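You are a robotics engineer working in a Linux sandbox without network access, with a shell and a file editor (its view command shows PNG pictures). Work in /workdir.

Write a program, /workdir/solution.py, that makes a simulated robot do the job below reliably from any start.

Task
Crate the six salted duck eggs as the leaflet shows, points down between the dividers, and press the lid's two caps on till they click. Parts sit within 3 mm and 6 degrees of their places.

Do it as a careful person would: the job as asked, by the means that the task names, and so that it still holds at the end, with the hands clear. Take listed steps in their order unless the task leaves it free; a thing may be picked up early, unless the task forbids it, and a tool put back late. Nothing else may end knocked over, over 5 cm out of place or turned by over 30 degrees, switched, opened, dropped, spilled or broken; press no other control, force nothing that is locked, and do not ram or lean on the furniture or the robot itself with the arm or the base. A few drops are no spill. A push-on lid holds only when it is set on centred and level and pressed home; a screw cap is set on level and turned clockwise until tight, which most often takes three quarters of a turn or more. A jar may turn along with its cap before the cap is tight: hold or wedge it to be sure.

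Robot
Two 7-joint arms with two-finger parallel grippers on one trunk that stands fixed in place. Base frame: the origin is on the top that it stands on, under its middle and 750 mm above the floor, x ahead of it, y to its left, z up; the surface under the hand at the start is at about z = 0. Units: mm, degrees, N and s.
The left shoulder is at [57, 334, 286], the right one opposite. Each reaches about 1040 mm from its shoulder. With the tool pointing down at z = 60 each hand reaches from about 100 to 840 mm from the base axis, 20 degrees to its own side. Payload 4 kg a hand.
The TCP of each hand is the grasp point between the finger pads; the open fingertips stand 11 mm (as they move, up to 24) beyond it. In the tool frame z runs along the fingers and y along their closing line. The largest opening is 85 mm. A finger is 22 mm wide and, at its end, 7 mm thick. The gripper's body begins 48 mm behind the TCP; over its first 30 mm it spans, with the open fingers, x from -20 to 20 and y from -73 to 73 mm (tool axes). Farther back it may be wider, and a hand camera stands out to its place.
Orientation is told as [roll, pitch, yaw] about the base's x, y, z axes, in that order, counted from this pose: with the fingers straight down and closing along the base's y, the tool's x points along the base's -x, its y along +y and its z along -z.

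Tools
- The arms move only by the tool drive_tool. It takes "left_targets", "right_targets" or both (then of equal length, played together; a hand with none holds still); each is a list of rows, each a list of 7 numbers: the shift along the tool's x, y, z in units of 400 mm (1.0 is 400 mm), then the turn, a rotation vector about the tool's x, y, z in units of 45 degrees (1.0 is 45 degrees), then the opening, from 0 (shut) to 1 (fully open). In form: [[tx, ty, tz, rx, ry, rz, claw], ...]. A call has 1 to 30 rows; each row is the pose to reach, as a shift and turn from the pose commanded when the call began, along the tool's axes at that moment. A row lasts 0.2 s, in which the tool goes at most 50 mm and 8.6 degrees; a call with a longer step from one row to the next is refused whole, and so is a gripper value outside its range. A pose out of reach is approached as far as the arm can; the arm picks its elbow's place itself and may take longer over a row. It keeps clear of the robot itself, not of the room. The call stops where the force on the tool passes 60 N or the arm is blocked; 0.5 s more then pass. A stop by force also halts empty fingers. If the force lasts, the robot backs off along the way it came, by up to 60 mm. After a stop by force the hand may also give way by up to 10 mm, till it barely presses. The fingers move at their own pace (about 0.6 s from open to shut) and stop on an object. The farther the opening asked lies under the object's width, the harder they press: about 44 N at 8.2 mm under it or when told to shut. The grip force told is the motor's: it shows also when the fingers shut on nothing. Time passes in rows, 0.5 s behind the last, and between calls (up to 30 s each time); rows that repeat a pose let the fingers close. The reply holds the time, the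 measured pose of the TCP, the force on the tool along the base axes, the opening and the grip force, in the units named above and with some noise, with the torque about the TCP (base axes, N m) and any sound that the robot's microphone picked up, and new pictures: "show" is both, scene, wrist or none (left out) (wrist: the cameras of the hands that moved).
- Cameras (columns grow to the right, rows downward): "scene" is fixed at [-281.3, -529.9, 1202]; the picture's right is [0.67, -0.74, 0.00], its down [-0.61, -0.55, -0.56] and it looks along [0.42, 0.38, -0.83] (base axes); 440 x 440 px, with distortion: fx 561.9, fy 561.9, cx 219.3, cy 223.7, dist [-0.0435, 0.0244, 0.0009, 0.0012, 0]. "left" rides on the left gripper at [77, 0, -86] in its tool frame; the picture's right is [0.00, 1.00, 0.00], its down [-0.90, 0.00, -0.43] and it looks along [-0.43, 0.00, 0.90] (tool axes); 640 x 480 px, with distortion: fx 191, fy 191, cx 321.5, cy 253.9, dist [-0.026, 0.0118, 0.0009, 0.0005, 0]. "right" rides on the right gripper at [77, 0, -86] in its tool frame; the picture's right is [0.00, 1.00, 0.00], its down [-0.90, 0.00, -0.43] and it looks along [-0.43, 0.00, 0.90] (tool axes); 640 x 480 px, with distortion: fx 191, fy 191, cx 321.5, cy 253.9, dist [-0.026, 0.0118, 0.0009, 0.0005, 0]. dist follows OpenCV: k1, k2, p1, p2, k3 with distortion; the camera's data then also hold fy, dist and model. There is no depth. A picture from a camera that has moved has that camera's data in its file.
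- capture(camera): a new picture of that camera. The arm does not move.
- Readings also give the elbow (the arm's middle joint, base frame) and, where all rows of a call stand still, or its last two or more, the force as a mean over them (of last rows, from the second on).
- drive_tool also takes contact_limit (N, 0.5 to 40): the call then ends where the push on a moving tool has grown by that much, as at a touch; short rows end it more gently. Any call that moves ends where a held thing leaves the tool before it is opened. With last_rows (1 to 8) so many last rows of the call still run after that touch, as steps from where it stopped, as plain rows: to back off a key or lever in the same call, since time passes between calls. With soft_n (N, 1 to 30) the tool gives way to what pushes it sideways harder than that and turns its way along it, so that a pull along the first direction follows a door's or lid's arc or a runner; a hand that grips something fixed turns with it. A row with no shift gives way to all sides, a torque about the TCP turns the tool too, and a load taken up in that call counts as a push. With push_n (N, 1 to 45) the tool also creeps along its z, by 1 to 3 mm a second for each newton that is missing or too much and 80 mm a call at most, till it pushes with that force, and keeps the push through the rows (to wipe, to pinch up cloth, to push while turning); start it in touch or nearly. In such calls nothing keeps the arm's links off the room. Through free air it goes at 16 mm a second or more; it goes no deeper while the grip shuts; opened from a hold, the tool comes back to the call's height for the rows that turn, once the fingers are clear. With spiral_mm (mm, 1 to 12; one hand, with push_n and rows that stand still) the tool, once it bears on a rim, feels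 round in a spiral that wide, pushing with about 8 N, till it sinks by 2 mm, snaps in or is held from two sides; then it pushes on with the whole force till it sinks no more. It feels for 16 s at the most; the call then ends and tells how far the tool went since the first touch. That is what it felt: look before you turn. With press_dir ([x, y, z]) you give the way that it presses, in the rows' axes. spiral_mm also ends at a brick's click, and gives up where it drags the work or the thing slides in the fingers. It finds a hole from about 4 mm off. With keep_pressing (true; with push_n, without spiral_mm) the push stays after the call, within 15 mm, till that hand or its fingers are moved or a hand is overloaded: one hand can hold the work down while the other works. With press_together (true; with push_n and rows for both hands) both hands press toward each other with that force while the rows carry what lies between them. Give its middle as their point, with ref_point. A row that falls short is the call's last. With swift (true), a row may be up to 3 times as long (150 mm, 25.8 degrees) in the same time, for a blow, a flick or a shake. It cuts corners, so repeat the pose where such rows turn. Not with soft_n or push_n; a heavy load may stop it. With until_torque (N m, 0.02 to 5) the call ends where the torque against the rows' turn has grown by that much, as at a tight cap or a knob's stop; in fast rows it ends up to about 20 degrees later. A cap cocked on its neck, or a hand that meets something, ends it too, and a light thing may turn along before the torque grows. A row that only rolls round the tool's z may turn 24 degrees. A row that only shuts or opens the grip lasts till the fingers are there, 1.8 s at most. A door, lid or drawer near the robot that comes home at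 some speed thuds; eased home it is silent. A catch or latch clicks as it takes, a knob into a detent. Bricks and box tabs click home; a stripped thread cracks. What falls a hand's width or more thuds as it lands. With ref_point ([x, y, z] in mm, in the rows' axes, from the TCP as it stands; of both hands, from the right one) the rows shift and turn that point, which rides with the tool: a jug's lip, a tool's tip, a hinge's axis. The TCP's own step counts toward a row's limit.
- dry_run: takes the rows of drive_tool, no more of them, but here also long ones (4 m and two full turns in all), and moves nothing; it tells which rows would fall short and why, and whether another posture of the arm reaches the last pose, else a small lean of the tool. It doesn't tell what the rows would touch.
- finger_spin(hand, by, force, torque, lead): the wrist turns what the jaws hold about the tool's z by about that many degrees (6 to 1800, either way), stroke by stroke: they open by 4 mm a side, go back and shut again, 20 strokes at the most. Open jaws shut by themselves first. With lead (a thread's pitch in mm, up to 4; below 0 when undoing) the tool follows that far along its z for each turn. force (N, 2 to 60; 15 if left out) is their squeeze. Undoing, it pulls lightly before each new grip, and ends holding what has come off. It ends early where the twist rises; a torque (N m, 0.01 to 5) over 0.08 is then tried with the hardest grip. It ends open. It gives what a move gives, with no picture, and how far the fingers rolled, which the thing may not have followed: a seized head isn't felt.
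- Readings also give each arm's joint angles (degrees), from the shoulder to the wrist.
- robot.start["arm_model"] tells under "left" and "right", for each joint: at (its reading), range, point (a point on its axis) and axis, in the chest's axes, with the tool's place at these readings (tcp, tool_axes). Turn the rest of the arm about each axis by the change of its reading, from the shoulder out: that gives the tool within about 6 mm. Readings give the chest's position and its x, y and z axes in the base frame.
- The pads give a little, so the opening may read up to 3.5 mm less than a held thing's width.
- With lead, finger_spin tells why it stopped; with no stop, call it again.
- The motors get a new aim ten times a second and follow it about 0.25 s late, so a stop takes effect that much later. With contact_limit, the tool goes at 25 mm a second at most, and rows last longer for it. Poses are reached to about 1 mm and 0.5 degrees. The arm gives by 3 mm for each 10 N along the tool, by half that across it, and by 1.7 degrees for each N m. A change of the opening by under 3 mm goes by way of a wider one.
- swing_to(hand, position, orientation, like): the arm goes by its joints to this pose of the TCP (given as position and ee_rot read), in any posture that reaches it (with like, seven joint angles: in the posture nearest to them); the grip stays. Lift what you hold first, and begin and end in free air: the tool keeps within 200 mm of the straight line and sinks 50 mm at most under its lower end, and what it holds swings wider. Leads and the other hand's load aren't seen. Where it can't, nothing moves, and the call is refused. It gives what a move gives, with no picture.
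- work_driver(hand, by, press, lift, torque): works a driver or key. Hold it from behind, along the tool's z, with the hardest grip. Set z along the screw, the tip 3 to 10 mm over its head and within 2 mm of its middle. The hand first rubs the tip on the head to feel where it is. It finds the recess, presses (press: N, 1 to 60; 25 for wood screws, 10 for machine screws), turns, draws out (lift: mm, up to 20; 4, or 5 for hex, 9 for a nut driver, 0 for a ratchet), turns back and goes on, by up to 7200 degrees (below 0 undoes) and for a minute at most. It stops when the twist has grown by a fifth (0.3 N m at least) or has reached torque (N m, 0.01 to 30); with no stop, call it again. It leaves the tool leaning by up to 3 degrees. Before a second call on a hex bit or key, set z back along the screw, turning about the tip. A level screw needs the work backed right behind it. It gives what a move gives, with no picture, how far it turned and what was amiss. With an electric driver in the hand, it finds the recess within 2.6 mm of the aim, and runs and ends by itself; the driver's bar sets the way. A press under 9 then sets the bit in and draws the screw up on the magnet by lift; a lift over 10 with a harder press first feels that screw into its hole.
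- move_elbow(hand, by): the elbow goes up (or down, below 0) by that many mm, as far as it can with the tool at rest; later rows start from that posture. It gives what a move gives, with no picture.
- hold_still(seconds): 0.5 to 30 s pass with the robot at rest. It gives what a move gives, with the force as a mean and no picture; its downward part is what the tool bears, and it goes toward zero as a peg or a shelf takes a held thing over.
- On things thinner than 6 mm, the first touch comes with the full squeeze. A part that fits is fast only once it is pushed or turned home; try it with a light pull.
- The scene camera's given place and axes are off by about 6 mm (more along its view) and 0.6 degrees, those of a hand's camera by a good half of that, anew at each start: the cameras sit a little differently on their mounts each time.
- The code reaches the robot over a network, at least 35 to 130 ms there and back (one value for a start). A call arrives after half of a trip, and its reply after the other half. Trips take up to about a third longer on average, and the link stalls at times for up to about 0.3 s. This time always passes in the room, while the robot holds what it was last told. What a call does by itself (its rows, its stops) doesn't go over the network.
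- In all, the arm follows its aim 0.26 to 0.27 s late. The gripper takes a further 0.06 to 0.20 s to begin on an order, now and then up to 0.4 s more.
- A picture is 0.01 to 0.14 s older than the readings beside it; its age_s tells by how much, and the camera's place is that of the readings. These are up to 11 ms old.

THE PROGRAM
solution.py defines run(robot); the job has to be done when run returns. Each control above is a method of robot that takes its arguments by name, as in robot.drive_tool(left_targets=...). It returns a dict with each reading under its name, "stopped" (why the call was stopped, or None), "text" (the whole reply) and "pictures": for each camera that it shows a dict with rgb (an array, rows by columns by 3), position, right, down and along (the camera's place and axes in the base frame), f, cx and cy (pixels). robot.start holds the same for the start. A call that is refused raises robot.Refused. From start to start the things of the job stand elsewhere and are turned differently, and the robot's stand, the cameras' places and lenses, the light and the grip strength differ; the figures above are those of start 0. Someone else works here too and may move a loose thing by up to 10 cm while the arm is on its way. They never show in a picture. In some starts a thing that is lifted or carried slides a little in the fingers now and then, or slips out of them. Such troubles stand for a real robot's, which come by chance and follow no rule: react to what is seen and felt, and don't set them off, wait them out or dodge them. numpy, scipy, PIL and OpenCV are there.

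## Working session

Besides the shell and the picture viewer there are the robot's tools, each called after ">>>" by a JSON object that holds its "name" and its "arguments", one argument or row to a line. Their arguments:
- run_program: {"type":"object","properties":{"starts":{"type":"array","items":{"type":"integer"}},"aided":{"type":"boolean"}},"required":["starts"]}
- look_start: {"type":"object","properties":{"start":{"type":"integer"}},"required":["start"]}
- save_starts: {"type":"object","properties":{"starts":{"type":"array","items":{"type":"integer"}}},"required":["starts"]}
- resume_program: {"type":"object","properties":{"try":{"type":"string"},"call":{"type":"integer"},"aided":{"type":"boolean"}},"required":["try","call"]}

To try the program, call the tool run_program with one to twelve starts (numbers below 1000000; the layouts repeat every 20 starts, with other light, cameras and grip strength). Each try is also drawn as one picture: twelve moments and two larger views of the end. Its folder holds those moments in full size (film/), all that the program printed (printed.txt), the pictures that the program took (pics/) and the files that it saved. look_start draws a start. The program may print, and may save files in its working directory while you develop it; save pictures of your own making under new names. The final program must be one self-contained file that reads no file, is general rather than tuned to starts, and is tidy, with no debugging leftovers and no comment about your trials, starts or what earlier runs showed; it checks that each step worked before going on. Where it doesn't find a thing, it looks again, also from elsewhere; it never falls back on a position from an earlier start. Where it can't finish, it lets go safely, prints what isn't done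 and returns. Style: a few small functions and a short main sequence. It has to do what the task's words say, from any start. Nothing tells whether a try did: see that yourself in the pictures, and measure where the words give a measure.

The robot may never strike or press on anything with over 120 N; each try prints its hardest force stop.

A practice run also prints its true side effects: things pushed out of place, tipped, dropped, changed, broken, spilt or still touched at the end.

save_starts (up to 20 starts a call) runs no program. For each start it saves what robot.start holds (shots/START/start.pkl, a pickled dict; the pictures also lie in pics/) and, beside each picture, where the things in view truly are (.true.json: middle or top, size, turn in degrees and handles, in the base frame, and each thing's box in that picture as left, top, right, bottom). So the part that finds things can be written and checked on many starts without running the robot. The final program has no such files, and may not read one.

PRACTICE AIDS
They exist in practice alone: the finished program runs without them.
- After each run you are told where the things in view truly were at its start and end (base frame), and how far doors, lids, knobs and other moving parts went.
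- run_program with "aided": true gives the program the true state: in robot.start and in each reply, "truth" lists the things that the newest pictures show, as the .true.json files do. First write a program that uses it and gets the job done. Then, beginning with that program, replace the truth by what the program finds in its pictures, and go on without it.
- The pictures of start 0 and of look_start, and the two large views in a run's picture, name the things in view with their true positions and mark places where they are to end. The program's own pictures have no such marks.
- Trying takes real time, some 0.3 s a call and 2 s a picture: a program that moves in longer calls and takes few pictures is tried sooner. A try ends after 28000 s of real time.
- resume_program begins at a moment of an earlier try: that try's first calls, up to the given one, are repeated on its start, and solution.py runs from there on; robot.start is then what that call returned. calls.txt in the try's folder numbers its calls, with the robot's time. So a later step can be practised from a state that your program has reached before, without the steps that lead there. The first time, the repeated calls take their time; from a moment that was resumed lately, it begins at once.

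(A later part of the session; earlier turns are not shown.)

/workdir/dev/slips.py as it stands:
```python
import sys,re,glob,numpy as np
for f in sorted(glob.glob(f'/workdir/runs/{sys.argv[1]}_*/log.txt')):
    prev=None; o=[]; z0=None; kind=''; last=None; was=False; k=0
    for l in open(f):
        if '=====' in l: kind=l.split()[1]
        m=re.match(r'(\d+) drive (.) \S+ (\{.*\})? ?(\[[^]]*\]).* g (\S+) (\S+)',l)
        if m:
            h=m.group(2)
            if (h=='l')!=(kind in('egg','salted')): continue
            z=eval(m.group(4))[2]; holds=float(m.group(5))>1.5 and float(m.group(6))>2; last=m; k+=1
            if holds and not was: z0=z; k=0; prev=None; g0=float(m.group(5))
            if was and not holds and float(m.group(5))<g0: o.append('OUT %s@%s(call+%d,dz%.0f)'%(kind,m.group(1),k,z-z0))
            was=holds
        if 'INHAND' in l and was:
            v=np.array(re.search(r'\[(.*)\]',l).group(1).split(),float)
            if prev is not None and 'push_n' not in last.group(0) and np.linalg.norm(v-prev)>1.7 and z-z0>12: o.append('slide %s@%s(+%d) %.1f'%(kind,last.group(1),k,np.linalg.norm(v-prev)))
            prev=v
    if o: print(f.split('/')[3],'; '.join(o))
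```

```bash
cd /workdir && cat src/d_job.py; cat dev/hooks.py; cat dev/B dev/S dev/L
```

```text
# ---------------------------------------------------------------- the parts

def grips(centre, rise, length):
    """Hand poses in a part's frame, upright and leaning about centre; a leaning fingertip needs to rise."""
    return [pose(z=rise * np.sin(np.radians(lean))) @ pose(*centre, pitch=lean) @ pose(z=length)
            for lean in range(0, 45, 5)]


def end_first(half):
    """A divider's way into its slots: one end, then the other."""
    slope = pose(z=-19, pitch=np.degrees(3.7 / half)) @ pose(z=19)
    return [pose(x, 0, z) @ slope for x, z in ((-1.5, 44), (-1.5, 30), (2, 30), (2, 23))] + [pose(0.5, 0, 19)]


@dataclass(eq=False)
class Kind:
    name: str
    shape: Shape
    rest: float                  # height of its frame where it is laid out
    least: float                 # least share of its outline that has to be seen
    top: float = None            # it is sought by the edges at this height ...
    tint: tuple = None           # ... or by this colour
    seats: list = None           # its places, in the crate's frame
    width: float = 0             # between the fingers
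    grips: list = None
    turns: tuple = (0, 180)      # yaws at which it may be picked up
    seatings: tuple = (0, 180)   # yaws at which it may be put in
    way: list = None             # poses on the way down to its seat
    slant: float = 0             # the watching camera's angle to the closing line
    swing: float = 4             # how far it may have turned in the fingers
    pushes: tuple = (8, 12, 16)  # the forces with which it is pushed down, one after another
    home: float = 3.5            # it may be let go this high over its seat


ANY_YAW = range(0, 360, 15)
CRATE = Kind("crate", crate_shape(), 0, 0.55, top=40.6)
LONG = Kind("long divider", divider_shape(84.6, (-SLOT_X, SLOT_X), 1), 29, 0.38, tint=(0, 0, -0.7),
            seats=[pose(z=30)], width=4, grips=grips((0, 0, 0), 11, 24), way=end_first(85))
SHORT = replace(LONG, name="short divider", shape=divider_shape(55.6, (0,), -1),
                seats=[pose(SLOT_X * s, 0, 30, yaw=90) for s in BOTH],
                grips=grips((18, 0, 0), 11, 24), way=end_first(56))
EGG = Kind("egg", egg_shape(), 40, 0.45, tint=(-5, 5, 0),
           seats=[pose(x, y, 43.2, yaw=-45 * np.sign(x * y)) for x, y in CELLS],
           width=45, grips=grips((0, 0, 1.5), 10, 21.7), turns=ANY_YAW,
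           way=[pose(z=42)], slant=65, swing=0, pushes=(2.5,), home=8)
LID = Kind("lid", lid_shape(), 8, 0.55, top=45, seats=[pose(z=RIM)],
           width=14, grips=grips((0, 0, 47), 11, 24), way=[pose(z=68)])
CAP = Kind("cap", cap_shape(), 18, 0.45, tint=(1.3, -2.6, 1.3),
           seats=[pose(POST_X * s, 0, POST_TOP - 3) for s in BOTH],
           width=23, grips=grips((0, 0, 2), 7, 16), turns=ANY_YAW, seatings=ANY_YAW,
           way=[pose(z=22)], slant=65, swing=2, pushes=(18, 26, 36))
SHUT_CRATE = replace(CRATE, shape=CRATE.shape.topped(LID.shape, RIM), least=0.5, top=RIM + LID.top)
STEPS = [kind for kind in (LONG, SHORT, EGG, LID, CAP) for _ in kind.seats]


def sight(view, kind, rough=False):
    """The poses of all things of this kind in a picture, the clearest first; rough if the camera's height is unsure."""
    search, found = search_colour if kind.tint else search_edges, []
    fits = [fit([view], kind.shape, guess, (3, 3, 3 * rough, 0, 0, 2)) for error in ((-9, 0, 9) if rough else (0,))
            for guess in search(view, kind.shape, kind.rest + error, kind.tint or kind.top)]
    for frame, score, _ in sorted(fits, key=lambda f: -f[1]):
        if score > kind.least and all(distance(frame, other) > 20 for other in found):
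            found.append(frame)
    return found


def locate(views, kind, guess, spread, blockers=(), pivot=None):
    frame, score, _ = fit(views, kind.shape, guess, spread, blockers, pivot)
    if score < kind.least:
        raise Trouble(f"the {kind.name} is not where it was expected")
    return frame


def easiest(hand, place, yaws, grip):
    """Of a part's equivalent poses the one that is easiest to hold by this grip, after its cost."""
    def cost(frame):
        crossing = max(0, -hand.side * frame[1, 2])
        return hand.strain(frame) + (2 * crossing) ** 2

    return min(((cost(place @ pose(yaw=yaw) @ grip), place @ pose(yaw=yaw)) for yaw in yaws), key=lambda o: o[0])


def within(frame, other, half_x, half_y):
    return (abs(numbers(inv(frame) @ other)[:2]) < (half_x, half_y)).all()


def clear_turns(kind, part, obstacles):
    """The yaws at which the fewest obstacles are in the fingers' way."""
    clashes = [sum(within(part @ pose(yaw=turn), other, 30, 50) for other in obstacles) for turn in kind.turns]
    return [turn for turn, count in zip(kind.turns, clashes) if count == min(clashes)]


# ---------------------------------------------------------------- the job

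class Packer:
    """The two hands, and what they know of the crate."""

    def __init__(self, robot):
        self.errors = (Trouble, robot.Refused)
        self.hands = self.left, self.right = Hand(robot, "left", 1), Hand(robot, "right", -1)
        self.left.other, self.right.other = self.right, self.left
        self.crate, self.crate_kind, self.packed = None, CRATE, []
        self.worker, self.seat, self.snags = self.right, None, []

    def persist(self, action, *arguments):
        for tries_left in reversed(range(6)):
            try:
                return action(*arguments)
            except self.errors as trouble:
                if not tries_left:
                    raise
                print(f"Trying again: {trouble}")

    def find(self, hand, kind, rough=False):
        """Look for the crate, or for parts outside it, from one vantage after another."""
        for x, y, pitch in ((300, 0, -12), (370, 0, 0), (250, -110, -10), (300, 110, -8), (260, 0, -15)):
            vantage = pose(x, hand.side * (y + (290 if kind.seats else 40)), 230, pitch=pitch, yaw=180)
            hand.other.make_way(vantage)
            hand.station(vantage)
            view = hand.look()
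            covers = [self.crate, *(sight(view, LID) if kind in (LONG, SHORT) else ())] if kind.seats else []
            found = [part for part in sight(view, kind, rough) if not any(within(c, part, 120, 75) for c in covers)]
            if found:
                return found
        raise Trouble(f"no {kind.name} is to be seen")

    def calibrate(self, hand):
        """See the crate from three sides: that tells both its place and how the camera sits on the hand."""
        crate, views = self.find(hand, CRATE, True)[0], []
        hand.other.make_way(crate)
        for twist in (-90, 0, 90):
            hand.travel(hand.eased(pose(*crate[:2, 3], 150, yaw=hand.easy_yaw(crate) + twist) @ pose(30)), 150)
            views.append(hand.look())
        seen = [sight(view, CRATE, True) for view in views]
        if not all(seen):
            raise Trouble("the crate is not where it was expected")
        system = np.vstack([np.c_[-view.camera[:3, :3], np.eye(3, 2)] for view in views])
        *shift, x, y = np.linalg.lstsq(system, np.concatenate([poses[0][:3, 3] for poses in seen]), rcond=None)[0]
        for view in views:
            view.camera = view.camera @ pose(*shift)
        self.crate, score, rest = fit(views, CRATE.shape, pose(x, y, yaw=numbers(seen[1][0])[5]), (1, 1, 0, 0, 0, 1),
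                                      camera_spread=(1.5, 1.5, 1.5, 0.4, 0.4, 0.4))
        if score < 0.75:
            raise Trouble("the three views of the crate do not agree")
        hand.mount = hand.mount @ pose(*shift) @ rest

    def find_crate(self, hand):
        """Seek the crate anew; of its two equivalent poses keep the one that it had."""
        found = self.find(hand, self.crate_kind)[0]
        self.crate = min(found, found @ pose(yaw=180), key=lambda frame: turn_between(frame, self.crate))

    @property
    def goal(self):
        return self.crate @ self.seat

    def contents(self):
        return [(kind.shape, self.crate @ seat) for kind, seat in self.packed]

    def inspect(self, *blockers):
        """Take a picture with each hand and update the crate's pose from them."""
        views = [hand.look() for hand in self.hands]
        self.crate = locate(views, self.crate_kind, self.crate, (2, 2, 0, 0, 0, 1), [*self.contents(), *blockers])
        return views

    def choose(self, kind):
        """Find a part and settle its seat and its hand; returns its pose and the grip with the least strain."""
        scout = self.left if kind is EGG else self.right
        part, *others = self.find(scout, kind)
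        turns = clear_turns(kind, part, others + self.snags)
        free = [seat for seat in kind.seats if all(distance(seat, taken) > 1 for _, taken in self.packed)]
        free.sort(key=lambda seat: -scout.reach(self.crate @ seat))
        nearer = sum(scout.reach(other) < scout.reach(part) for other in others)
        self.seat = free[min(nearer, len(free) - 1)]  # the most cramped parts get the roomiest seats

        def option(hand, grip):
            cost, turned = easiest(hand, part, turns, grip)
            cost += easiest(hand, self.goal, kind.seatings, grip)[0]
            return cost + tilt(grip) / 20 + (hand is not scout), hand, turned, grip

        _, self.worker, part, grip = min((option(h, g) for h in self.hands for g in kind.grips), key=lambda o: o[0])
        return part, grip

    def pick(self, kind, part, grip):
        hand = self.worker
        hand.other.make_way(part)
        hand.opening = kind.width + 20
        hand.travel(raised(part @ grip, 50))
        part = locate([hand.look()], kind, part, (3, 3, 0, 0, 0, 1.5))
        hand.opening = kind.width + 13
        if not hand.move(raised(part @ grip, 30), part @ grip, step=5, contact_limit=4):
            self.snags.append(part @ pose(y=45))
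            raise Trouble(f"the fingers met something by the {kind.name}")
        part = locate([hand.look()], kind, part, (1, 1, 0, 0, 0, 1))
        hand.grip(kind.width - 9)
        x, _, z, _, pitch, _ = numbers(inv(hand.frame) @ part)
        hand.load, hand.source = pose(x, 0, z, pitch=pitch), part
        if not (abs(hand.gap - kind.width) < 4.5 and hand.rise(40, step=10) and hand.holds()):
            hand.grip(max(hand.gap, kind.width) + 20)
            self.snags.append(part @ pose(y=45))
            raise Trouble(f"the {kind.name} is not in the fingers")

    def lower(self, kind, way):
        """Take the load along its way, then push it down ever harder; tells whether it has come home."""
        def height():
            return (hand.frame @ hand.load - self.goal)[2, 3]

        hand = self.worker
        stops = [self.goal @ stop @ inv(hand.load) for stop in (*way, pose(z=4))]
        hand.sounds.clear()
        if hand.move(stops[0]) and hand.move(*stops, step=3, contact_limit=8):
            hand.move(stops[-1])
        for force in kind.pushes:
            if height() < 11 and hand.holds():
                hand.rise(-height() - 2 - force / 2, step=1, contact_limit=force)
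                if height() < kind.home and hand.holds() and (kind is not CAP or hand.clicked()):
                    return True
        return False

    def insert(self, kind):
        """Bring a part down into a seat; it is still held at the end."""
        self.worker.other.make_way()
        if self.worker.holds():
            self.find_crate(self.worker.other)
        else:
            self.pick(kind, *self.choose(kind))
        hand = self.worker
        self.seat = inv(self.crate) @ easiest(hand, self.goal, kind.seatings, inv(hand.load))[1]
        hover = raised(self.goal @ kind.way[0] @ inv(hand.load), 5)
        hand.other.make_way(hover)
        hand.travel(hover, 190 if kind is LID else 175)
        hand.other.watch(hover, kind.slant)
        held = hand.frame @ hand.load
        hand.load = inv(hand.frame) @ locate(self.inspect((kind.shape, held)), replace(kind, least=0.3), held,
                                             (3, 0, 3, 0, kind.swing, 0), pivot=hand.frame @ pose(z=-15))
        if not self.lower(kind, kind.way):
            hand.rise(hover[2, 3] - hand.aim[2, 3], step=10)
            raise Trouble(f"the {kind.name} did not go home")

    def check(self, kind):
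        """Rise a little and tell how the part sits, in the frame of its seat."""
        self.worker.rise(20)
        views = self.inspect((kind.shape, self.goal))
        spread = (0, 0, 0, 8, 8, 0) if kind is EGG else (1, 1, 2, 1, 2, 1)
        blockers = [(CRATE.shape, self.crate), *self.contents()]
        offset = inv(self.goal) @ locate(views, kind, self.goal, spread, blockers, pivot=raised(self.goal, -7.5))
        if kind is not EGG and (norm(offset[:3, 3]) > 3 or tilt(offset) > 6):
            raise Trouble(f"the {kind.name} does not sit right")
        return offset

    def release(self, kind):
        self.worker.grip(kind.width + 5)
        self.worker.rise(35, step=20)
        return self.persist(self.check, kind)

    def straighten(self, offset):
        """Turn a leaning egg upright in its cell, by 12 degrees at most, from a grip that leans half as far."""
        hand, share = self.worker, min(1, 12 / tilt(offset))
        half, whole = (self.goal @ between(np.eye(4), offset, 1, turn) for turn in (share / 2, share))
        grip = min(EGG.grips, key=lambda g: hand.strain(self.goal @ g) + tilt(g) / 20)
        grip = raised(half @ grip, 5.8 + 0.55 * tilt(half))  # the fingertips stay over the dividers
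        hand.move(raised(grip, 30))
        hand.move(raised(grip, 25), grip, step=3, contact_limit=4)
        hand.grip(EGG.width - 9)
        hand.load = inv(hand.frame) @ whole
        hand.rise(6)
        self.lower(EGG, [pose(z=7)])

    def pack(self, kind):
        self.persist(self.insert, kind)
        offset = self.release(kind)
        for _ in range(5):
            if kind is EGG and tilt(offset) > 3.5:
                self.straighten(offset)
                offset = self.release(kind)
        if tilt(offset) > 6:
            raise Trouble(f"the {kind.name} does not stand upright")
        self.packed.append((kind, self.seat))
        self.snags.clear()
        if kind is LID:
            self.crate_kind = SHUT_CRATE

    def withdraw(self):
        """Put back what is still held, and take the hands clear."""
        hand = self.worker
        if hand.holds():
            hand.other.make_way(hand.source)
            hand.travel(raised(hand.source @ inv(hand.load), 30), 190)
            hand.rise(-33, step=2, contact_limit=3)
            hand.grip(hand.gap + 10)
        hand.other.make_way()
        hand.make_way()


def run(robot):
    packer = Packer(robot)
    try:
        for hand in packer.hands:
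            packer.persist(hand.get_ready)
        for hand in packer.hands:
            packer.persist(packer.calibrate, hand)
        for kind in STEPS:
            packer.pack(kind)
        print("The crate is packed and both caps have clicked.")
    except packer.errors as trouble:
        print(f"Stopped: {trouble}. Not done:", ", ".join(kind.name for kind in STEPS[len(packer.packed):]))
    try:
        packer.persist(packer.withdraw)
    except packer.errors as trouble:
        print(f"The hands are not clear: {trouble}")

# ================= dev hooks
import pickle, os
np.set_printoptions(precision=1, suppress=True, linewidth=200)
class Spy:
    def __init__(s, robot):
        s.r, s.start, s.Refused, s.n = robot, robot.start, robot.Refused, 0
        s.truth = robot.start.get("truth"); s.f = open("log.txt", "w"); s.known = set(); s.note(robot.start, quiet=True)
    def note(s, r, quiet=False):
        for t in r.get("truth") or []:
            key = (t["name"], tuple(t["centre"]), t["tilt"], t["yaw"] if "egg" != t["name"][-3:] and "cap" not in t["name"] else 0)
            if key not in s.known:
                new = not quiet and not any(k[0] == key[0] and norm(np.subtract(k[1], key[1])) < 6 for k in s.known)
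                free = all(r[h + "_finger_force"] < 4 or r[h + "_finger_gap"] < 1 or norm(np.subtract(r[h + "_position"], key[1])) > 60 for h in ("left", "right") if h + "_position" in r)
                s.known.add(key); s.log("      TRUE", *key, "MOVED@%d" % s.n if new and free else "")
        if r.get("truth"): s.truth = r["truth"]
    def log(s, *a): print(*a, file=s.f, flush=True)
    def __getattr__(s, name):
        def call(**kw):
            try: r = getattr(s.r, name)(**kw)
            except s.r.Refused as e:
                s.log("REFUSED", name, e); raise
            s.n += 1
            h = kw.get("hand") or kw.get("camera") or ("left" if "left_targets" in kw else "right")
            if name in ("capture", "dry_run"): s.log(s.n, name, h); s.note(r); return r
            extra = [l for l in r["text"].split("\n") if l and not l.startswith(("left_", "right_", "chest", "t:")) and "joints allow" not in l]
            extra = [e.replace("the force on the tool changed by as much as was asked; the commanded pose now lies on the row's line, as far along as the tool got", "TOUCH") for e in extra]
            s.log(s.n, name[:5], h[0], r["t"], {k: (len(v) if k.endswith("targets") else v) for k, v in kw.items() if k not in ("hand", "position", "orientation", "like") and not k.endswith("targets")} or "",
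                  r[h + "_position"], r[h + "_ee_rot"], "F", r[h + "_contact_force"], "g", r[h + "_finger_gap"], r[h + "_finger_force"], "j", [int(a) for a in r[h + "_joint angles"]], *extra)
            s.note(r)
            if r.get("truth") and r[h + "_finger_force"] > 4 and r[h + "_finger_gap"] > 1:
                H = pose(*r[h + "_position"], *r[h + "_ee_rot"])
                t = min((t for t in r["truth"] if "board" not in t["name"] and "crate" not in t["name"]), key=lambda t: norm(carry(H, (0, 0, -25)) - t["centre"]))
                s.log("      INHAND", t["name"], carry(inv(H), t["centre"]), t["tilt"])
            return r
        return call
SPY = []
def log(*a): SPY[0].log("   ", *a)
_look = Hand.look
def look(self):
    v = _look(self)
    p = dict(v.picture); p["rgb"] = cv2.imencode(".png", p["rgb"])[1]
    pickle.dump(dict(picture=p, mount=self.mount, hands=[(h.gap, h.frame) for h in (self, self.other)], truth=SPY[0].truth), open(f"v{SPY[0].n:03d}_{self.name}.pkl", "wb"))
    return v
Hand.look = look
_fit = fit
def fit(views, shape, frame, spread, *a, **k):
    out = _fit(views, shape, frame, spread, *a, **k)
    log("fit", len(views), np.ptp(shape.corners, axis=0).round().astype(int), numbers(out[0]), "d", numbers(inv(frame) @ out[0]), "score %.2f" % out[1])
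    return out
_print = print
def print(*a, **k):
    _print(*a, **k)
    if "file" not in k: log("PRINT", *a)
_pack = Packer.pack
def pack(self, kind):
    log("=====", kind.name); _pack(self, kind)
Packer.pack = pack
_lower = Packer.lower
def lower(self, kind, way):
    hand = self.worker; goal = self.goal; log("held", hand.name, numbers(hand.load)); r = _lower(self, kind, way)
    log("lowered %s%s%.0f:%.1f" % ("" if r else "!", hand.name[0], tilt(hand.load), (hand.frame @ hand.load - goal)[2, 3])); return r
Packer.lower = lower
_check = Packer.check
def check(self, kind):
    o = _check(self, kind); seat = self.seat; extra = ()
    if SPY[0].truth:
        t = min(SPY[0].truth, key=lambda t: norm((self.crate @ seat)[:3, 3] - t['centre']) + 999 * (not t['name'].endswith(kind.name))); extra = ('true', carry(inv(self.crate @ seat), t['centre']), t['tilt'])
    log('RESULT', kind.name, numbers(o), 'tilt %.1f' % tilt(o), *extra); return o
Packer.check = check
_run = run
def run(robot):
    SPY.append(Spy(robot))
    _run(SPY[0])
    T = SPY[0].truth or []
    for c in (t for t in T if t["name"] == "egg crate"):
        C = pose(*c["centre"][:2], yaw=c["yaw"]); out = []
        for kind, seat in [(k, s) for k in (LONG, SHORT, EGG, LID, CAP) for s in k.seats]:
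            P = (C @ seat)[:3, 3] + (0, 0, 35 * (kind is LID))
            t = min(T, key=lambda t: norm(P - t['centre']) + 999 * (not t['name'].endswith(kind.name))); out.append("%.0f/%d" % (norm(P - t["centre"]), t["tilt"]))
        log("FINAL", *out)
#!/bin/bash
cd /workdir; cat src/*.py $* dev/hooks.py > solution.py; python3 -c "import solution"
#!/usr/bin/env python3
"summary of runs: S RUNNO"
import sys,re,glob,numpy as np
for d in sys.argv[1:]:
  for f in sorted(glob.glob(f'/workdir/runs/{int(d):03d}_*/log.txt')):
    L=[l.rstrip() for l in open(f)]; o=f.split('/')[3]
    for h in 'lr':
        J=np.array([eval(re.search(r' j (\[[^]]*\])',l).group(1)) for l in L if re.match(r'\d+ drive '+h,l)][1:] or [[0]*7])
        o+=' | '+' '.join('j%d %d'%(k+1,abs(J[:,k]).max()) for k in (0,3,6))+' sw%d'%sum(bool(re.match(r'\d+ swing '+h,l)) for l in L)
    print(o,'| tilts',' '.join(re.search(r'tilt (\S+)',l).group(1)+('/'+l.split()[-1] if 'true' in l else '') for l in L if 'RESULT egg' in l),'| low',' '.join(l.split()[-1] for l in L if 'lowered' in l))
    last=''
    for l in L:
        s=re.sub(r'F \[[^]]*\]|hand out of reach, approached as far as the arm can|; the commanded pose is now the measured one|\(1 is at the shoulder\)','',l).strip()
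        if l[:1].isdigit(): last=l.split()[0]
        if re.search('left the tool|thud|pop|leant|REFUSED|passed its|blocked',l) or ('out of reach' in l and 'move_' not in l): print('  ',s[:230])
        if 'FINAL' in l: print('  ',s)
        if 'PRINT' in l and 'packed' not in l: print('   @'+last,s[6:100])
#!/bin/bash
sed -n "/^$2 /,/^$3 /p" /workdir/runs/$1/log.txt | sed -E "${J:-s/ j \[[^]]*\]//}" | sed -E 's/stops so far: [0-9]+, the hardest at [0-9]+ N//; s/; the commanded pose is now the measured one//' | sed -E "s,\{.contact_limit.: ([0-9.]+)\},cl\1,; s,stopped in row,row," | cut -c1-${W:-170} | grep -v -E "capture|INHAND|${X:-zzz}"
```

```bash
cd /workdir && sed -n '/^262 /,/^284 /p' runs/022_start12/log.txt | cut -c1-220 | grep -v capture | head -80; python3 dev/slips.py '02[02]' | tail -40; ls runs/022_start12 | head -20
```

```text
    fit 2 [220 130 101] [ 274.1  -49.3    0.     0.     0.  -158.6] d [-0.1 -0.1  0.   0.   0.  -0. ] score 0.77
    fit 2 [45 45 62] [209.3 -43.2  43.2   0.7  -1.2  66.4] d [-0.2 -0.1 -0.   0.7 -1.2 -0. ] score 0.72
    RESULT egg [-0.2 -0.1 -0.   0.7 -1.2 -0. ] tilt 1.4 true [-0.1  0.3 -0.2] 0
    ===== egg
263 drive r 483.8  [379.6, -343.1, 199.6] [-0.2, 0.2, -179.9] F [-0.3, -0.8, 0.0] g 9.7 0.2 j [-4, 9, -1, 118, 0, 52, 2]
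264 drive l 488.2  [300.1, 290.3, 227.3] [0.2, -12.2, -179.9] F [-0.1, 0.5, -0.5] g 50.7 0.1 j [-9, 7, -18, 116, 0, 68, -9]
266 drive l 489.8  [369.8, 289.4, 228.4] [0.0, -0.5, 179.8] F [0.1, 0.7, 0.6] g 50.7 0.1 j [-8, 7, -17, 114, 2, 58, -9]
    fit 1 [45 45 62] [447.2 272.9  40.    0.    0.  135. ] d [ 0.5 -0.1  0.   0.   0.   0. ] score 0.82
268 drive l 491.9  [447.4, 271.2, 161.5] [-0.1, 0.0, 165.1] F [-0.1, -0.2, -0.2] g 65.4 0.0 j [-7, 23, -21, 108, 10, 49, -4]
269 drive l 494.6 {'contact_limit': 6} [445.9, 274.7, 113.2] [-0.1, 0.1, 165.1] F [0.3, 0.5, 0.1] g 65.4 0.0 j [-5, 28, -19, 113, 13, 41, -6]
    fit 1 [45 45 62] [447.  272.8  40.    0.    0.  165. ] d [ 0.1  0.2  0.   0.   0.  -0. ] score 0.68
271 drive l 497.9 {'contact_limit': 4} [446.9, 273.7, 63.3] [-0.1, 0.1, 165.2] F [0.9, 0.2, -0.2] g 58.6 0.0 j [-3, 33, -15, 115, 16, 32, -9]
    fit 1 [45 45 62] [447.2 272.8  40.    0.    0.  165. ] d [-0.1 -0.1  0.   0.   0.   0. ] score 0.65
273 drive l 500.2  [446.9, 273.6, 63.6] [-0.1, 0.1, 165.2] F [-0.5, -0.5, 1.0] g 43.9 37.3 j [-3, 33, -15, 115, 16, 32, -9]
      TRUE egg board (378.0, 222.0, 15.0) 0 -89.0 
      INHAND salted duck egg [  0.   -0.4 -23.6] 0
274 drive l 501.9  [447.2, 273.2, 103.3] [-0.1, 0.1, 165.2] F [-0.4, -0.3, -0.6] g 43.9 36.9 j [-5, 29, -18, 113, 14, 39, -7]
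      TRUE salted duck egg (447.0, 273.0, 80.0) 0 0 
      INHAND salted duck egg [  0.2   0.3 -23.3] 0
275 drive l 504.1  [377.2, 161.6, 175.5] [-0.1, 0.0, 178.7] F [0.7, -0.1, -0.6] g 36.5 0.1 j [11, 18, -20, 113, 8, 49, -35] heard: thud stopped in row 8 (left hand): the held thing left the tool; the commanded pose is no
      TRUE salted duck egg (376.0, 225.0, 30.0) 76 0 MOVED@275
    PRINT Trying again: the left hand was stopped on its way
276 drive l 506.0  [299.1, 291.5, 229.5] [0.3, -11.6, -180.0] F [-0.5, -0.2, -0.5] g 36.5 0.1 j [-6, 6, -13, 117, 0, 68, -7]
    fit 1 [45 45 62] [378.4 227.6  40.    0.    0.   45. ] d [ 0.7 -0.6  0.   0.   0.  -0. ] score 0.52
278 drive l 508.2  [379.1, 228.1, 160.4] [-0.4, -0.3, 164.8] F [-0.4, -1.1, 1.1] g 65.3 0.1 j [3, 16, -18, 118, 7, 46, -10]
279 drive l 511.2 {'contact_limit': 6} [378.8, 228.5, 112.7] [0.0, 0.2, 164.9] F [0.0, -0.2, 1.1] g 65.3 0.1 j [4, 22, -16, 123, 10, 35, -13]
    fit 1 [45 45 62] [386. 227.  40.   0.   0. 165.] d [-7.4 -1.4  0.   0.   0.  -0. ] score 0.33
    PRINT Trying again: the egg is not where it was expected
281 drive l 513.5  [297.9, 291.2, 232.3] [0.0, -11.8, 179.9] F [-0.7, -0.9, -0.7] g 65.3 0.0 j [-5, 5, -13, 117, 0, 69, -8]
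    fit 1 [45 45 62] [378.8 227.4  40.    0.    0.   90. ] d [-0.1  1.2  0.   0.   0.   0. ] score 0.52
283 drive l 515.5  [379.7, 226.1, 159.8] [-0.2, -0.2, 164.8] F [0.7, 0.1, -0.4] g 65.3 0.0 j [3, 16, -17, 118, 7, 45, -10]
284 drive l 518.1 {'contact_limit': 6} [379.9, 227.5, 112.4] [-0.2, 0.0, 164.9] F [-0.6, 0.7, 0.2] g 65.3 0.0 j [5, 22, -15, 122, 10, 36, -13]
020_start14 slide cap@343(+8) 2.5; slide cap@368(+7) 6.3
020_start3 slide long@37(+3) 5.2; OUT short@87(call+1,dz40); slide short@99(+2) 2.0
022_start0 OUT egg@240(call+1,dz40)
022_start12 slide egg@248(+2) 1.9; OUT egg@275(call+2,dz112)
calls.txt
film
film.png
log.txt
pics
printed.txt
solution.py
v009_left.pkl
v011_left.pkl
v013_left.pkl
v015_left.pkl
v018_right.pkl
v020_right.pkl
v022_right.pkl
v024_right.pkl
v026_right.pkl
v030_left.pkl
v032_left.pkl
v039_left.pkl
v040_right.pkl
```

```bash
cd /workdir && cat dev/slips.py; python3 dev/slips.py '0*' | cut -c1-220; grep -h "width=45" runs/0{10,11,12,13,14,15,16,17,18,19,20}_start*/solution.py | sort | uniq -c; ls runs | cut -d_ -f1 | uniq -c | tr '\n' ' '
```

```text
import sys,re,glob,numpy as np
for f in sorted(glob.glob(f'/workdir/runs/{sys.argv[1]}_*/log.txt')):
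    prev=None; o=[]; z0=None; kind=''; last=None; was=False; k=0
    for l in open(f):
        if '=====' in l: kind=l.split()[1]
        m=re.match(r'(\d+) drive (.) \S+ (\{.*\})? ?(\[[^]]*\]).* g (\S+) (\S+)',l)
        if m:
            h=m.group(2)
            if (h=='l')!=(kind in('egg','salted')): continue
            z=eval(m.group(4))[2]; holds=float(m.group(5))>1.5 and float(m.group(6))>2; last=m; k+=1
            if holds and not was: z0=z; k=0; prev=None; g0=float(m.group(5))
            if was and not holds and float(m.group(5))<g0: o.append('OUT %s@%s(call+%d,dz%.0f)'%(kind,m.group(1),k,z-z0))
            was=holds
        if 'INHAND' in l and was:
            v=np.array(re.search(r'\[(.*)\]',l).group(1).split(),float)
            if prev is not None and 'push_n' not in last.group(0) and np.linalg.norm(v-prev)>1.7 and z-z0>12: o.append('slide %s@%s(+%d) %.1f'%(kind,last.group(1),k,np.linalg.norm(v-prev)))
            prev=v
    if o: print(f.split('/')[3],'; '.join(o))
008_start0 OUT @72(call+1,dz30)
011_start1 slide salted@121(+1) 2.2; slide salted@179(+2) 2.3
011_start3 slide short@45(+3) 2.7; OUT salted@158(call+2,dz106)
012_start10 slide short@50(+5) 4.4; slide short@62(+2) 33.5
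012_start11 slide long@27(+2) 2.9; slide short@68(+3) 6.4; slide salted@145(+5) 8.8; slide salted@146(+6) 3.4; OUT salted@162(call+1,dz13); OUT salted@181(call+1,dz19); OUT salted@196(call+1,dz15)
012_start5 OUT salted@141(call+1,dz10); OUT salted@162(call+1,dz30); OUT salted@183(call+1,dz11)
012_start7 slide short@75(+2) 3.4
012_start9 slide salted@122(+2) 2.6
014_start9 slide egg@112(+4) 4.2; slide egg@126(+12) 2.3; OUT egg@145(call+22,dz136)
015_start9 slide long@34(+2) 4.8; slide cap@307(+3) 1.9
016_start11 OUT egg@167(call+1,dz40); OUT egg@236(call+2,dz105)
016_start12 slide egg@184(+3) 2.6; slide egg@239(+2) 2.9; OUT lid@262(call+1,dz41)
016_start4 slide long@35(+2) 2.7
017_start11 slide short@61(+2) 2.5
017_start7 slide long@35(+2) 5.4; OUT short@58(call+1,dz40); slide short@68(+1) 2.4; OUT egg@141(call+1,dz41); slide egg@225(+2) 5.7
020_start14 slide cap@343(+8) 2.5; slide cap@368(+7) 6.3
020_start3 slide long@37(+3) 5.2; OUT short@87(call+1,dz40); slide short@99(+2) 2.0
022_start0 OUT egg@240(call+1,dz40)
022_start12 slide egg@248(+2) 1.9; OUT egg@275(call+2,dz112)
     10 EGG = Kind("egg", egg_shape(), 40, 0.45, tint=(-2, 2, 0), width=45, grips=grips((0, 0, 6.5), 10, 21.7),
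     14 EGG = Kind("egg", egg_shape(), 40, 0.45, tint=(-5, 5, 0), width=45, grips=grips((0, 0, 1.5), 10, 21.7),
      3 EGG = Kind(name="salted duck egg", shape=egg_shape(), width=45, squeeze=5, yaws=range(0, 360, 15), put=(0, 180), grips=[(l, pose(0, 0, 6.5 + 10 * np.sin(np.radians(l)), pitch=l) @ pose(z=21.7)) for l in LEANS], way=[pose(z=42), pose(z=4)])
      1 EGG = Kind(name="salted duck egg", shape=egg_shape(), width=45, squeeze=5, yaws=range(0, 360, 15), put=(0, 180), grips=[(l, pose(z=4, pitch=l) @ pose(z=15)) for l in LEANS], way=[pose(z=42), pose(z=0)])
      8 EGG = Kind(name="salted duck egg", shape=egg_shape(), width=45, squeeze=7, yaws=range(0, 360, 15), put=(0, 180), grips=[(l, pose(0, 0, 6.5 + 10 * np.sin(np.radians(l)), pitch=l) @ pose(z=21.7)) for l in LEANS], way=[pose(z=42), pose(z=4)])
      1 002       1 003       1 004       1 005       1 006       1 007       1 008       1 009       1 010       3 011       8 012      10 013       2 014       2 015       6 016       6 017       1 018       1 019       6 020       1 021       6 022 
```

```bash
cd /workdir && for r in 0{04,05,06,07,08,09,10,11,12,13,14,15,16,17,18,19,20,21,22}; do f=$(ls -d runs/${r}_* | head -1); echo $r $(grep -h -A3 "^EGG" $f/solution.py | grep -o "grips([^)]*)[^)]*)" | head -1); done; cat dev/core.py | head -80
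```

```text
004
005
006
007
008
009
010 grips(0, 47, LEANS), way=[pose(z=68)
011 grips(0, 47, LEANS), way=[pose(z=68)
012 grips(0, 47, LEANS), way=[pose(z=68)
013
014 grips((0, 0, 6.5), 10, 21.7)
015 grips((0, 0, 6.5), 10, 21.7)
016 grips((0, 0, 6.5), 10, 21.7)
017 grips((0, 0, 1.5), 10, 21.7)
018 grips((0, 0, 1.5), 10, 21.7)
019 grips((0, 0, 1.5), 10, 21.7)
020 grips((0, 0, 1.5), 10, 21.7)
021 grips((0, 0, 1.5), 10, 21.7)
022 grips((0, 0, 1.5), 10, 21.7)
import glob,pickle,json,time
for f in sorted(glob.glob('/workdir/src/*.py')): exec(compile(open(f).read(),f,'exec'))
def load(f): return pickle.load(open(sorted(glob.glob(f))[0],'rb'))
def pkview(f,mount=np.eye(4)):
    p=load(f); H=np.eye(4);H[:3,:3]=p['R']@np.diag([-1,1,-1]);H[:3,3]=p['tcp']
    return View(p,mount,[(gripper_shape(p['gap']),H)])
def draw(view,things,Z=1.4,mask=False):
    im=cv2.resize(np.ascontiguousarray(view.picture['rgb'][:,:,::-1]),None,fx=Z,fy=Z,interpolation=cv2.INTER_CUBIC)
    for s,T in things:
        o=s.outline(carry(inv(T),view.camera[:3,3])); P=carry(T,o[:,:3]); ok=view.shows(P,things)
        for q in view.project(P[ok]): cv2.circle(im,tuple(np.round((q+.5)*Z-.5).astype(int).tolist()),1,(0,255,0),-1)
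    if mask:
        g=np.mgrid[-2:2:.02,-1.5:1.5:.02].reshape(2,-1).T; P=carry(view.camera,np.c_[g,np.ones(len(g))]*400)
        for q in view.project(P[~view.shows(P)]): cv2.circle(im,tuple(np.round((q+.5)*Z-.5).astype(int).tolist()),0,(255,0,255),-1)
    return im
def sheet(ims,cols,out='/workdir/pics/a.png'):
    ims=list(ims)
    while len(ims)%cols: ims.append(ims[0]*0)
    cv2.imwrite(out,np.vstack([np.hstack(ims[i:i+cols]) for i in range(0,len(ims),cols)]))
np.set_printoptions(precision=2,suppress=True,linewidth=170)
def view(run,n):
    d=load(f'/workdir/runs/{run if isinstance(run,str) else "%03d_*"%run}/v{n:03d}_*.pkl'); p=dict(d['picture']); p['rgb']=cv2.imdecode(p['rgb'],1)
    v=View(p,d['mount'],[(gripper_shape(g),H) for g,H in d['hands']]); v.truth=d['truth']; v.hand=d['hands'][0][1]; return v
K=dict(crate=CRATE,lid=LID,egg=EGG,cap=CAP,long=LONG,short=SHORT,shut=SHUT_CRATE)
CRATE_S, LID_S, EGG_S, CAP_S = crate_shape(), lid_shape(), egg_shape(), cap_shape()
LONG_S, SHORT_S = divider_shape(84.6, (-29, 29), 1), divider_shape(55.6, (0,), -1)
def crop(view,things,centre,half=(110,80),Z=4):
    im=draw(view,things,Z=Z); c=view.project(np.array(centre,float))
    x0=int(np.clip(c[0]-half[0],0,640-2*half[0])); y0=int(np.clip(c[1]-half[1],0,480-2*half[1]))
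    return im[int(y0*Z):int(y0*Z)+int(2*half[1]*Z),int(x0*Z):int(x0*Z)+int(2*half[0]*Z)]
def rectify(v,T,xr,zr,y,S=8,grid=None):
    X,Zz=np.meshgrid(np.arange(xr[0],xr[1],1/S),np.arange(zr[1],zr[0],-1/S))
    im=sample(np.float32(v.picture['rgb']),v.project(carry(T,np.dstack([X,0*X+y,Zz]))))
    im=np.ascontiguousarray(np.uint8(np.clip(im*1.6,0,255))[:,:,::-1])
    for x,z in grid or []: cv2.drawMarker(im,(int((x-xr[0])*S),int((zr[1]-z)*S)),(0,255,0),0,30,1)
    return im
def tposes(truth,name):
    out=[]
    for t in truth:
        if t["name"]==name:
            x,y,z=t["centre"]
            if name in ("egg crate","slatted lid"): z=t["foot_top_z"][0]
            out.append(pose(x,y,z,yaw=t["yaw"]+(90 if name=="short divider" else 0)))
    return out
```

```bash
cd /workdir && dev/S 17 20 22 | grep -E "^0|FINAL" | sed -E 's/\| j1[^|]*\| j1[^|]*//; s/\| low.*//' | cut -c1-200; cat dev/t7.py; cat dev/ed.py
```

```text
017_start1 | tilts 8.6/8 2.7/2 1.9/0 1.4/1 2.0/2 3.0/2 0.8/1 
017_start11 | tilts 3.4/3 1.7/1 0.8/1 7.0/7 3.0/2 1.4/2 3.7/3 2.2/1 
017_start14 | tilts  
017_start3 | tilts 8.6/7 1.3/2 4.1/4 0.2/1 1.0/1 5.1/4 1.2/2 12.3/9 3.0/3 1.9/1 
017_start5 | tilts 2.6/1 6.6/6 1.2/0 2.3/0 1.3/0 6.0/5 2.4/1 2.0/2 
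017_start7 | tilts 1.2/2 4.1/4 5.6/5 2.0/2 2.3/2 5.9/5 6.1/5 2.5/2 1.6/2 2.7/3 
020_start10 | tilts 9.6/9 2.4/1 6.6/7 1.0/0 0.8/1 6.1/5 0.6/1 1.3/1 2.1/1 
   FINAL 1/0 1/0 0/0 0/1 1/0 1/0 0/1 1/0 1/1 0/0 0/0 0/0
020_start13 | tilts 13.6/10 3.7/3 0.9/1 14.8/13 3.1/1 1.1/2 9.8/9 4.7/3 2.1/2 4.9/4 3.4/3 3.3/1 
   FINAL 1/0 1/0 1/0 1/2 1/1 1/2 1/2 1/3 1/1 1/0 1/0 195/0
020_start14 | tilts 2.2/2 3.7/4 0.8/1 6.9/6 2.1/2 8.0/7 1.2/1 1.4/1 2.0/0 
   FINAL 0/0 0/0 1/0 1/3 1/1 1/2 1/1 1/1 1/0 0/0 1/0 1/0
020_start3 | tilts 0.7/0 4.6/5 1.2/1 1.6/1 7.3/6 2.0/1 9.1/8 1.9/1 1.8/1 
   FINAL 0/0 0/0 1/0 1/1 1/0 0/0 0/2 1/1 0/0 0/0 0/0 0/0
020_start5 | tilts 1.1/1 11.0/9 3.0/3 1.3/2 7.8/7 3.6/2 0.6/2 4.9/4 4.1/3 2.2/1 2.4/2 
   FINAL 1/0 1/0 1/1 1/1 1/3 1/2 1/2 0/0 1/2 1/0 0/0 1/0
020_start6 | tilts 4.5/3 1.9/2 15.3/13 1.6/1 16.3/14 1.3/1 1.5/1 4.5/4 2.5/0 5.0/4 1.9/2 
   FINAL 0/0 1/1 1/0 1/0 1/0 1/0 1/1 1/1 1/1 1/0 1/0 1/0
022_start0 | tilts 14.6/11 5.8/5 1.7/1 13.4/10 2.5/2 7.7/6 2.6/3 6.5/5 2.4/3 7.1/5 3.0/3 1.9/1 
   FINAL 0/0 1/0 1/1 1/2 1/0 1/3 1/3 1/2 1/1 1/0 1/0 0/0
022_start10 | tilts 4.0/4 1.9/0 14.5/11 1.5/1 1.5/1 2.1/2 1.3/1 3.2/2 
   FINAL 0/0 1/0 1/0 1/1 0/0 1/2 1/1 0/1 1/0 0/0 1/0 1/0
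022_start12 | tilts 0.3/0 7.4/6 2.2/1 1.5/1 4.1/2 0.7/0 1.4/0 
   FINAL 0/0 0/0 0/0 0/1 0/0 0/1 58/0 1/0 1/1 357/0 386/0 447/0
022_start13 | tilts 8.1/7 2.7/2 1.7/1 3.3/3 1.4/1 5.0/3 3.2/3 8.6/7 3.7/3 1.5/1 
   FINAL 1/0 1/0 0/0 1/2 1/1 1/2 1/2 1/1 1/4 1/0 1/0 1/0
022_start17 | tilts 10.2/10 1.5/2 4.0/4 0.7/1 8.7/7 5.4/2 1.5/4 4.6/3 6.7/7 1.8/1 5.1/4 1.6/1 10.3/7 3.7/5 1.2/3 
   FINAL 0/0 0/0 0/0 1/4 1/2 0/1 0/5 1/2 0/1 0/0 0/0 1/0
022_start8 | tilts 2.5/3 3.7/4 0.7/1 1.7/2 4.4/3 1.2/1 2.2/1 1.1/1 
   FINAL 0/0 1/0 0/0 1/1 1/2 1/1 1/4 1/2 1/1 0/0 0/0 0/0
exec(open('/workdir/dev/core.py').read())
import re,sys
D=[]
for f in sorted(glob.glob(f'/workdir/runs/{sys.argv[1]}_*/log.txt')):
    k=-1; caps=[]
    for l in open(f):
        if '===== egg' in l: k+=1
        if ' capture ' in l: caps.append(int(l.split()[0]))
        if 'fit 2 [220 130 101]' in l: c=np.array(re.findall(r'\[(.*?)\]',l)[1].split(),float)
        if 'RESULT egg' in l: D.append((f.split('/')[3],caps[-2:],k,c,int(l.split()[-1])))
out=[]
for run,ns,k,c,t in D:
    vs=[view(run,n) for n in ns]; crate=pose(*c)
    bl=[(kd.shape,crate@s) for kd,s in STEPS[:4+k]]
    crate=fit(vs,CRATE_S,crate,(1,1,0,0,0,1),bl)[0]
    goal=crate@STEPS[3+k][1]; row=[t]
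    for use,z,sz in ((vs,0,1),(vs,0,0),(vs,-.5,0),(vs,-1,0),(vs[:1],-.7,0),(vs[1:],-.7,0)):
        g=raised(goal,z)
        f,sc,_=fit(use,EGG_S,g,(0,0,sz,8,8,0),[(CRATE_S,crate)]+bl[:-1],raised(g,-7.5)); row.append(tilt(f))
    out.append(row)
out=np.array(out); up=out[:,0]<=1
print(len(out),up.sum(),'rms',np.sqrt((out[up]**2).mean(0)),'max',out[up].max(0)); print(out[~up].round(1).T)
def sub(f,a,b):
    f={'g':'a_geometry','v':'b_vision','h':'c_hand','j':'d_job'}.get(f,f); f=f if '/' in f else f'/workdir/src/{f}.py'
    s=open(f).read(); assert s.count(a)==1,(f,a,s.count(a)); open(f,'w').write(s.replace(a,b))
```

```bash
cd /workdir && grep -n -B8 "RESULT egg" runs/022_start17/log.txt | grep -E "capture|fit 2|RESULT" | cut -c1-170 | sed -n '21,75p'
```

```text
577-204 capture left
578-205 capture right
579-    fit 2 [220 130 101] [ 259.3  136.6    0.     0.     0.  -113.1] d [-0.3 -5.9  0.   0.   0.   0.3] score 0.72
580-    fit 2 [45 45 62] [287.4 124.4  43.1   8.6  -1.3  67. ] d [-0.2 -1.1 -0.1  8.6 -1.3  0. ] score 0.71
581:    RESULT egg [-0.2 -1.1 -0.1  8.6 -1.3  0. ] tilt 8.7 true [-0.7 -0.9 -0.2] 7
616-217 capture left
617-218 capture right
618-    fit 2 [220 130 101] [ 258.4  137.1    0.     0.     0.  -113.3] d [-0.1 -1.   0.   0.   0.  -0.3] score 0.75
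619-    fit 2 [45 45 62] [285.7 126.1  43.2  -0.9   5.3  66.7] d [ 0.7  0.1 -0.  -0.9  5.3 -0. ] score 0.62
620:    RESULT egg [ 0.7  0.1 -0.  -0.9  5.3 -0. ] tilt 5.4 true [0.4 0.7 0.8] 2
646-230 capture left
647-231 capture right
648-    fit 2 [220 130 101] [ 258.7  137.1    0.     0.     0.  -113.2] d [-0.1  0.3  0.   0.   0.   0.1] score 0.74
649-    fit 2 [45 45 62] [285.7 125.3  43.2  -0.4  -1.5  66.8] d [-0.2  0.  -0.  -0.4 -1.5 -0. ] score 0.60
650:    RESULT egg [-0.2  0.  -0.  -0.4 -1.5 -0. ] tilt 1.5 true [-0.7  0.6  0.8] 4
704-255 capture left
705-256 capture right
706-    fit 2 [220 130 101] [ 258.6  137.5    0.     0.     0.  -113.1] d [-0.3  0.1  0.   0.   0.  -0.1] score 0.68
707-    fit 2 [45 45 62] [ 262.3   72.6   43.2    2.1    4.1 -158.1] d [ 0.5 -0.3 -0.   2.1  4.1  0. ] score 0.70
708:    RESULT egg [ 0.5 -0.3 -0.   2.1  4.1  0. ] tilt 4.6 true [ 1.1  0.2 -0.2] 3
740-268 capture left
741-269 capture right
742-    fit 2 [220 130 101] [ 258.5  138.     0.     0.     0.  -113.2] d [-0.5 -0.3  0.   0.   0.  -0.1] score 0.70
743-    fit 2 [45 45 62] [ 263.5   73.5   43.1    0.8   -6.6 -158.2] d [-0.9 -0.1 -0.1  0.8 -6.6  0. ] score 0.70
744:    RESULT egg [-0.9 -0.1 -0.1  0.8 -6.6  0. ] tilt 6.7 true [-1.2  0.6 -0.2] 7
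774-281 capture left
775-282 capture right
776-    fit 2 [220 130 101] [ 258.7  136.8    0.     0.     0.  -113. ] d [1.  0.7 0.  0.  0.  0.2] score 0.67
777-    fit 2 [45 45 62] [ 263.    71.7   43.2   -0.5    1.7 -158. ] d [ 0.2  0.1 -0.  -0.5  1.7 -0. ] score 0.67
778:    RESULT egg [ 0.2  0.1 -0.  -0.5  1.7 -0. ] tilt 1.8 true [ 0.5  0.7 -0.2] 1
840-307 capture left
841-308 capture right
842-    fit 2 [220 130 101] [ 261.1  135.7    0.     0.     0.  -112.6] d [-0.4  2.4  0.   0.   0.   0.9] score 0.75
843-    fit 2 [45 45 62] [211.   93.2  43.2   5.1  -0.1 -67.6] d [-0.  -0.7 -0.   5.1 -0.1  0. ] score 0.75
844:    RESULT egg [-0.  -0.7 -0.   5.1 -0.1  0. ] tilt 5.1 true [ 0.2 -0.7  0.8] 4
876-320 capture left
877-321 capture right
878-    fit 2 [220 130 101] [ 262.1  136.3    0.     0.     0.  -112.6] d [-1.   0.7  0.   0.   0.  -0.1] score 0.71
879-    fit 2 [45 45 62] [212.7  94.   43.2  -0.5   1.6 -67.7] d [ 0.2  0.1 -0.  -0.5  1.6 -0. ] score 0.70
880:    RESULT egg [ 0.2  0.1 -0.  -0.5  1.6 -0. ] tilt 1.6 true [0.3 0.3 0.8] 1
932-346 capture left
933-347 capture right
934-    fit 2 [220 130 101] [ 262.2  137.3    0.     0.     0.  -112.5] d [ 0.2 -0.3  0.   0.   0.  -0.1] score 0.65
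935-    fit 2 [45 45 62] [255.9 201.6  43.1   0.6 -10.2  22.5] d [ -1.3  -0.1  -0.1   0.6 -10.2   0. ] score 0.56
936:    RESULT egg [ -1.3  -0.1  -0.1   0.6 -10.2   0. ] tilt 10.3 true [-2.4 -0.3 -0.2] 7
963-359 capture left
964-360 capture right
965-    fit 2 [220 130 101] [ 262.2  137.3    0.     0.     0.  -112.4] d [0.1 0.1 0.  0.  0.  0.1] score 0.65
966-    fit 2 [45 45 62] [257.5 202.2  43.2   1.2   3.5  22.6] d [ 0.5 -0.2 -0.   1.2  3.5 -0. ] score 0.54
967:    RESULT egg [ 0.5 -0.2 -0.   1.2  3.5 -0. ] tilt 3.7 true [-0.1 -0.1 -0.2] 5
998-372 capture left
999-373 capture right
1000-    fit 2 [220 130 101] [ 262.   137.8    0.     0.     0.  -112.5] d [-0.4 -0.4  0.   0.   0.  -0. ] score 0.65
1001-    fit 2 [45 45 62] [256.9 202.8  43.2  -1.1   0.5  22.6] d [ 0.1  0.1 -0.  -1.1  0.5  0. ] score 0.55
1002:    RESULT egg [ 0.1  0.1 -0.  -1.1  0.5  0. ] tilt 1.2 true [-0.1 -0.6 -0.2] 3
```

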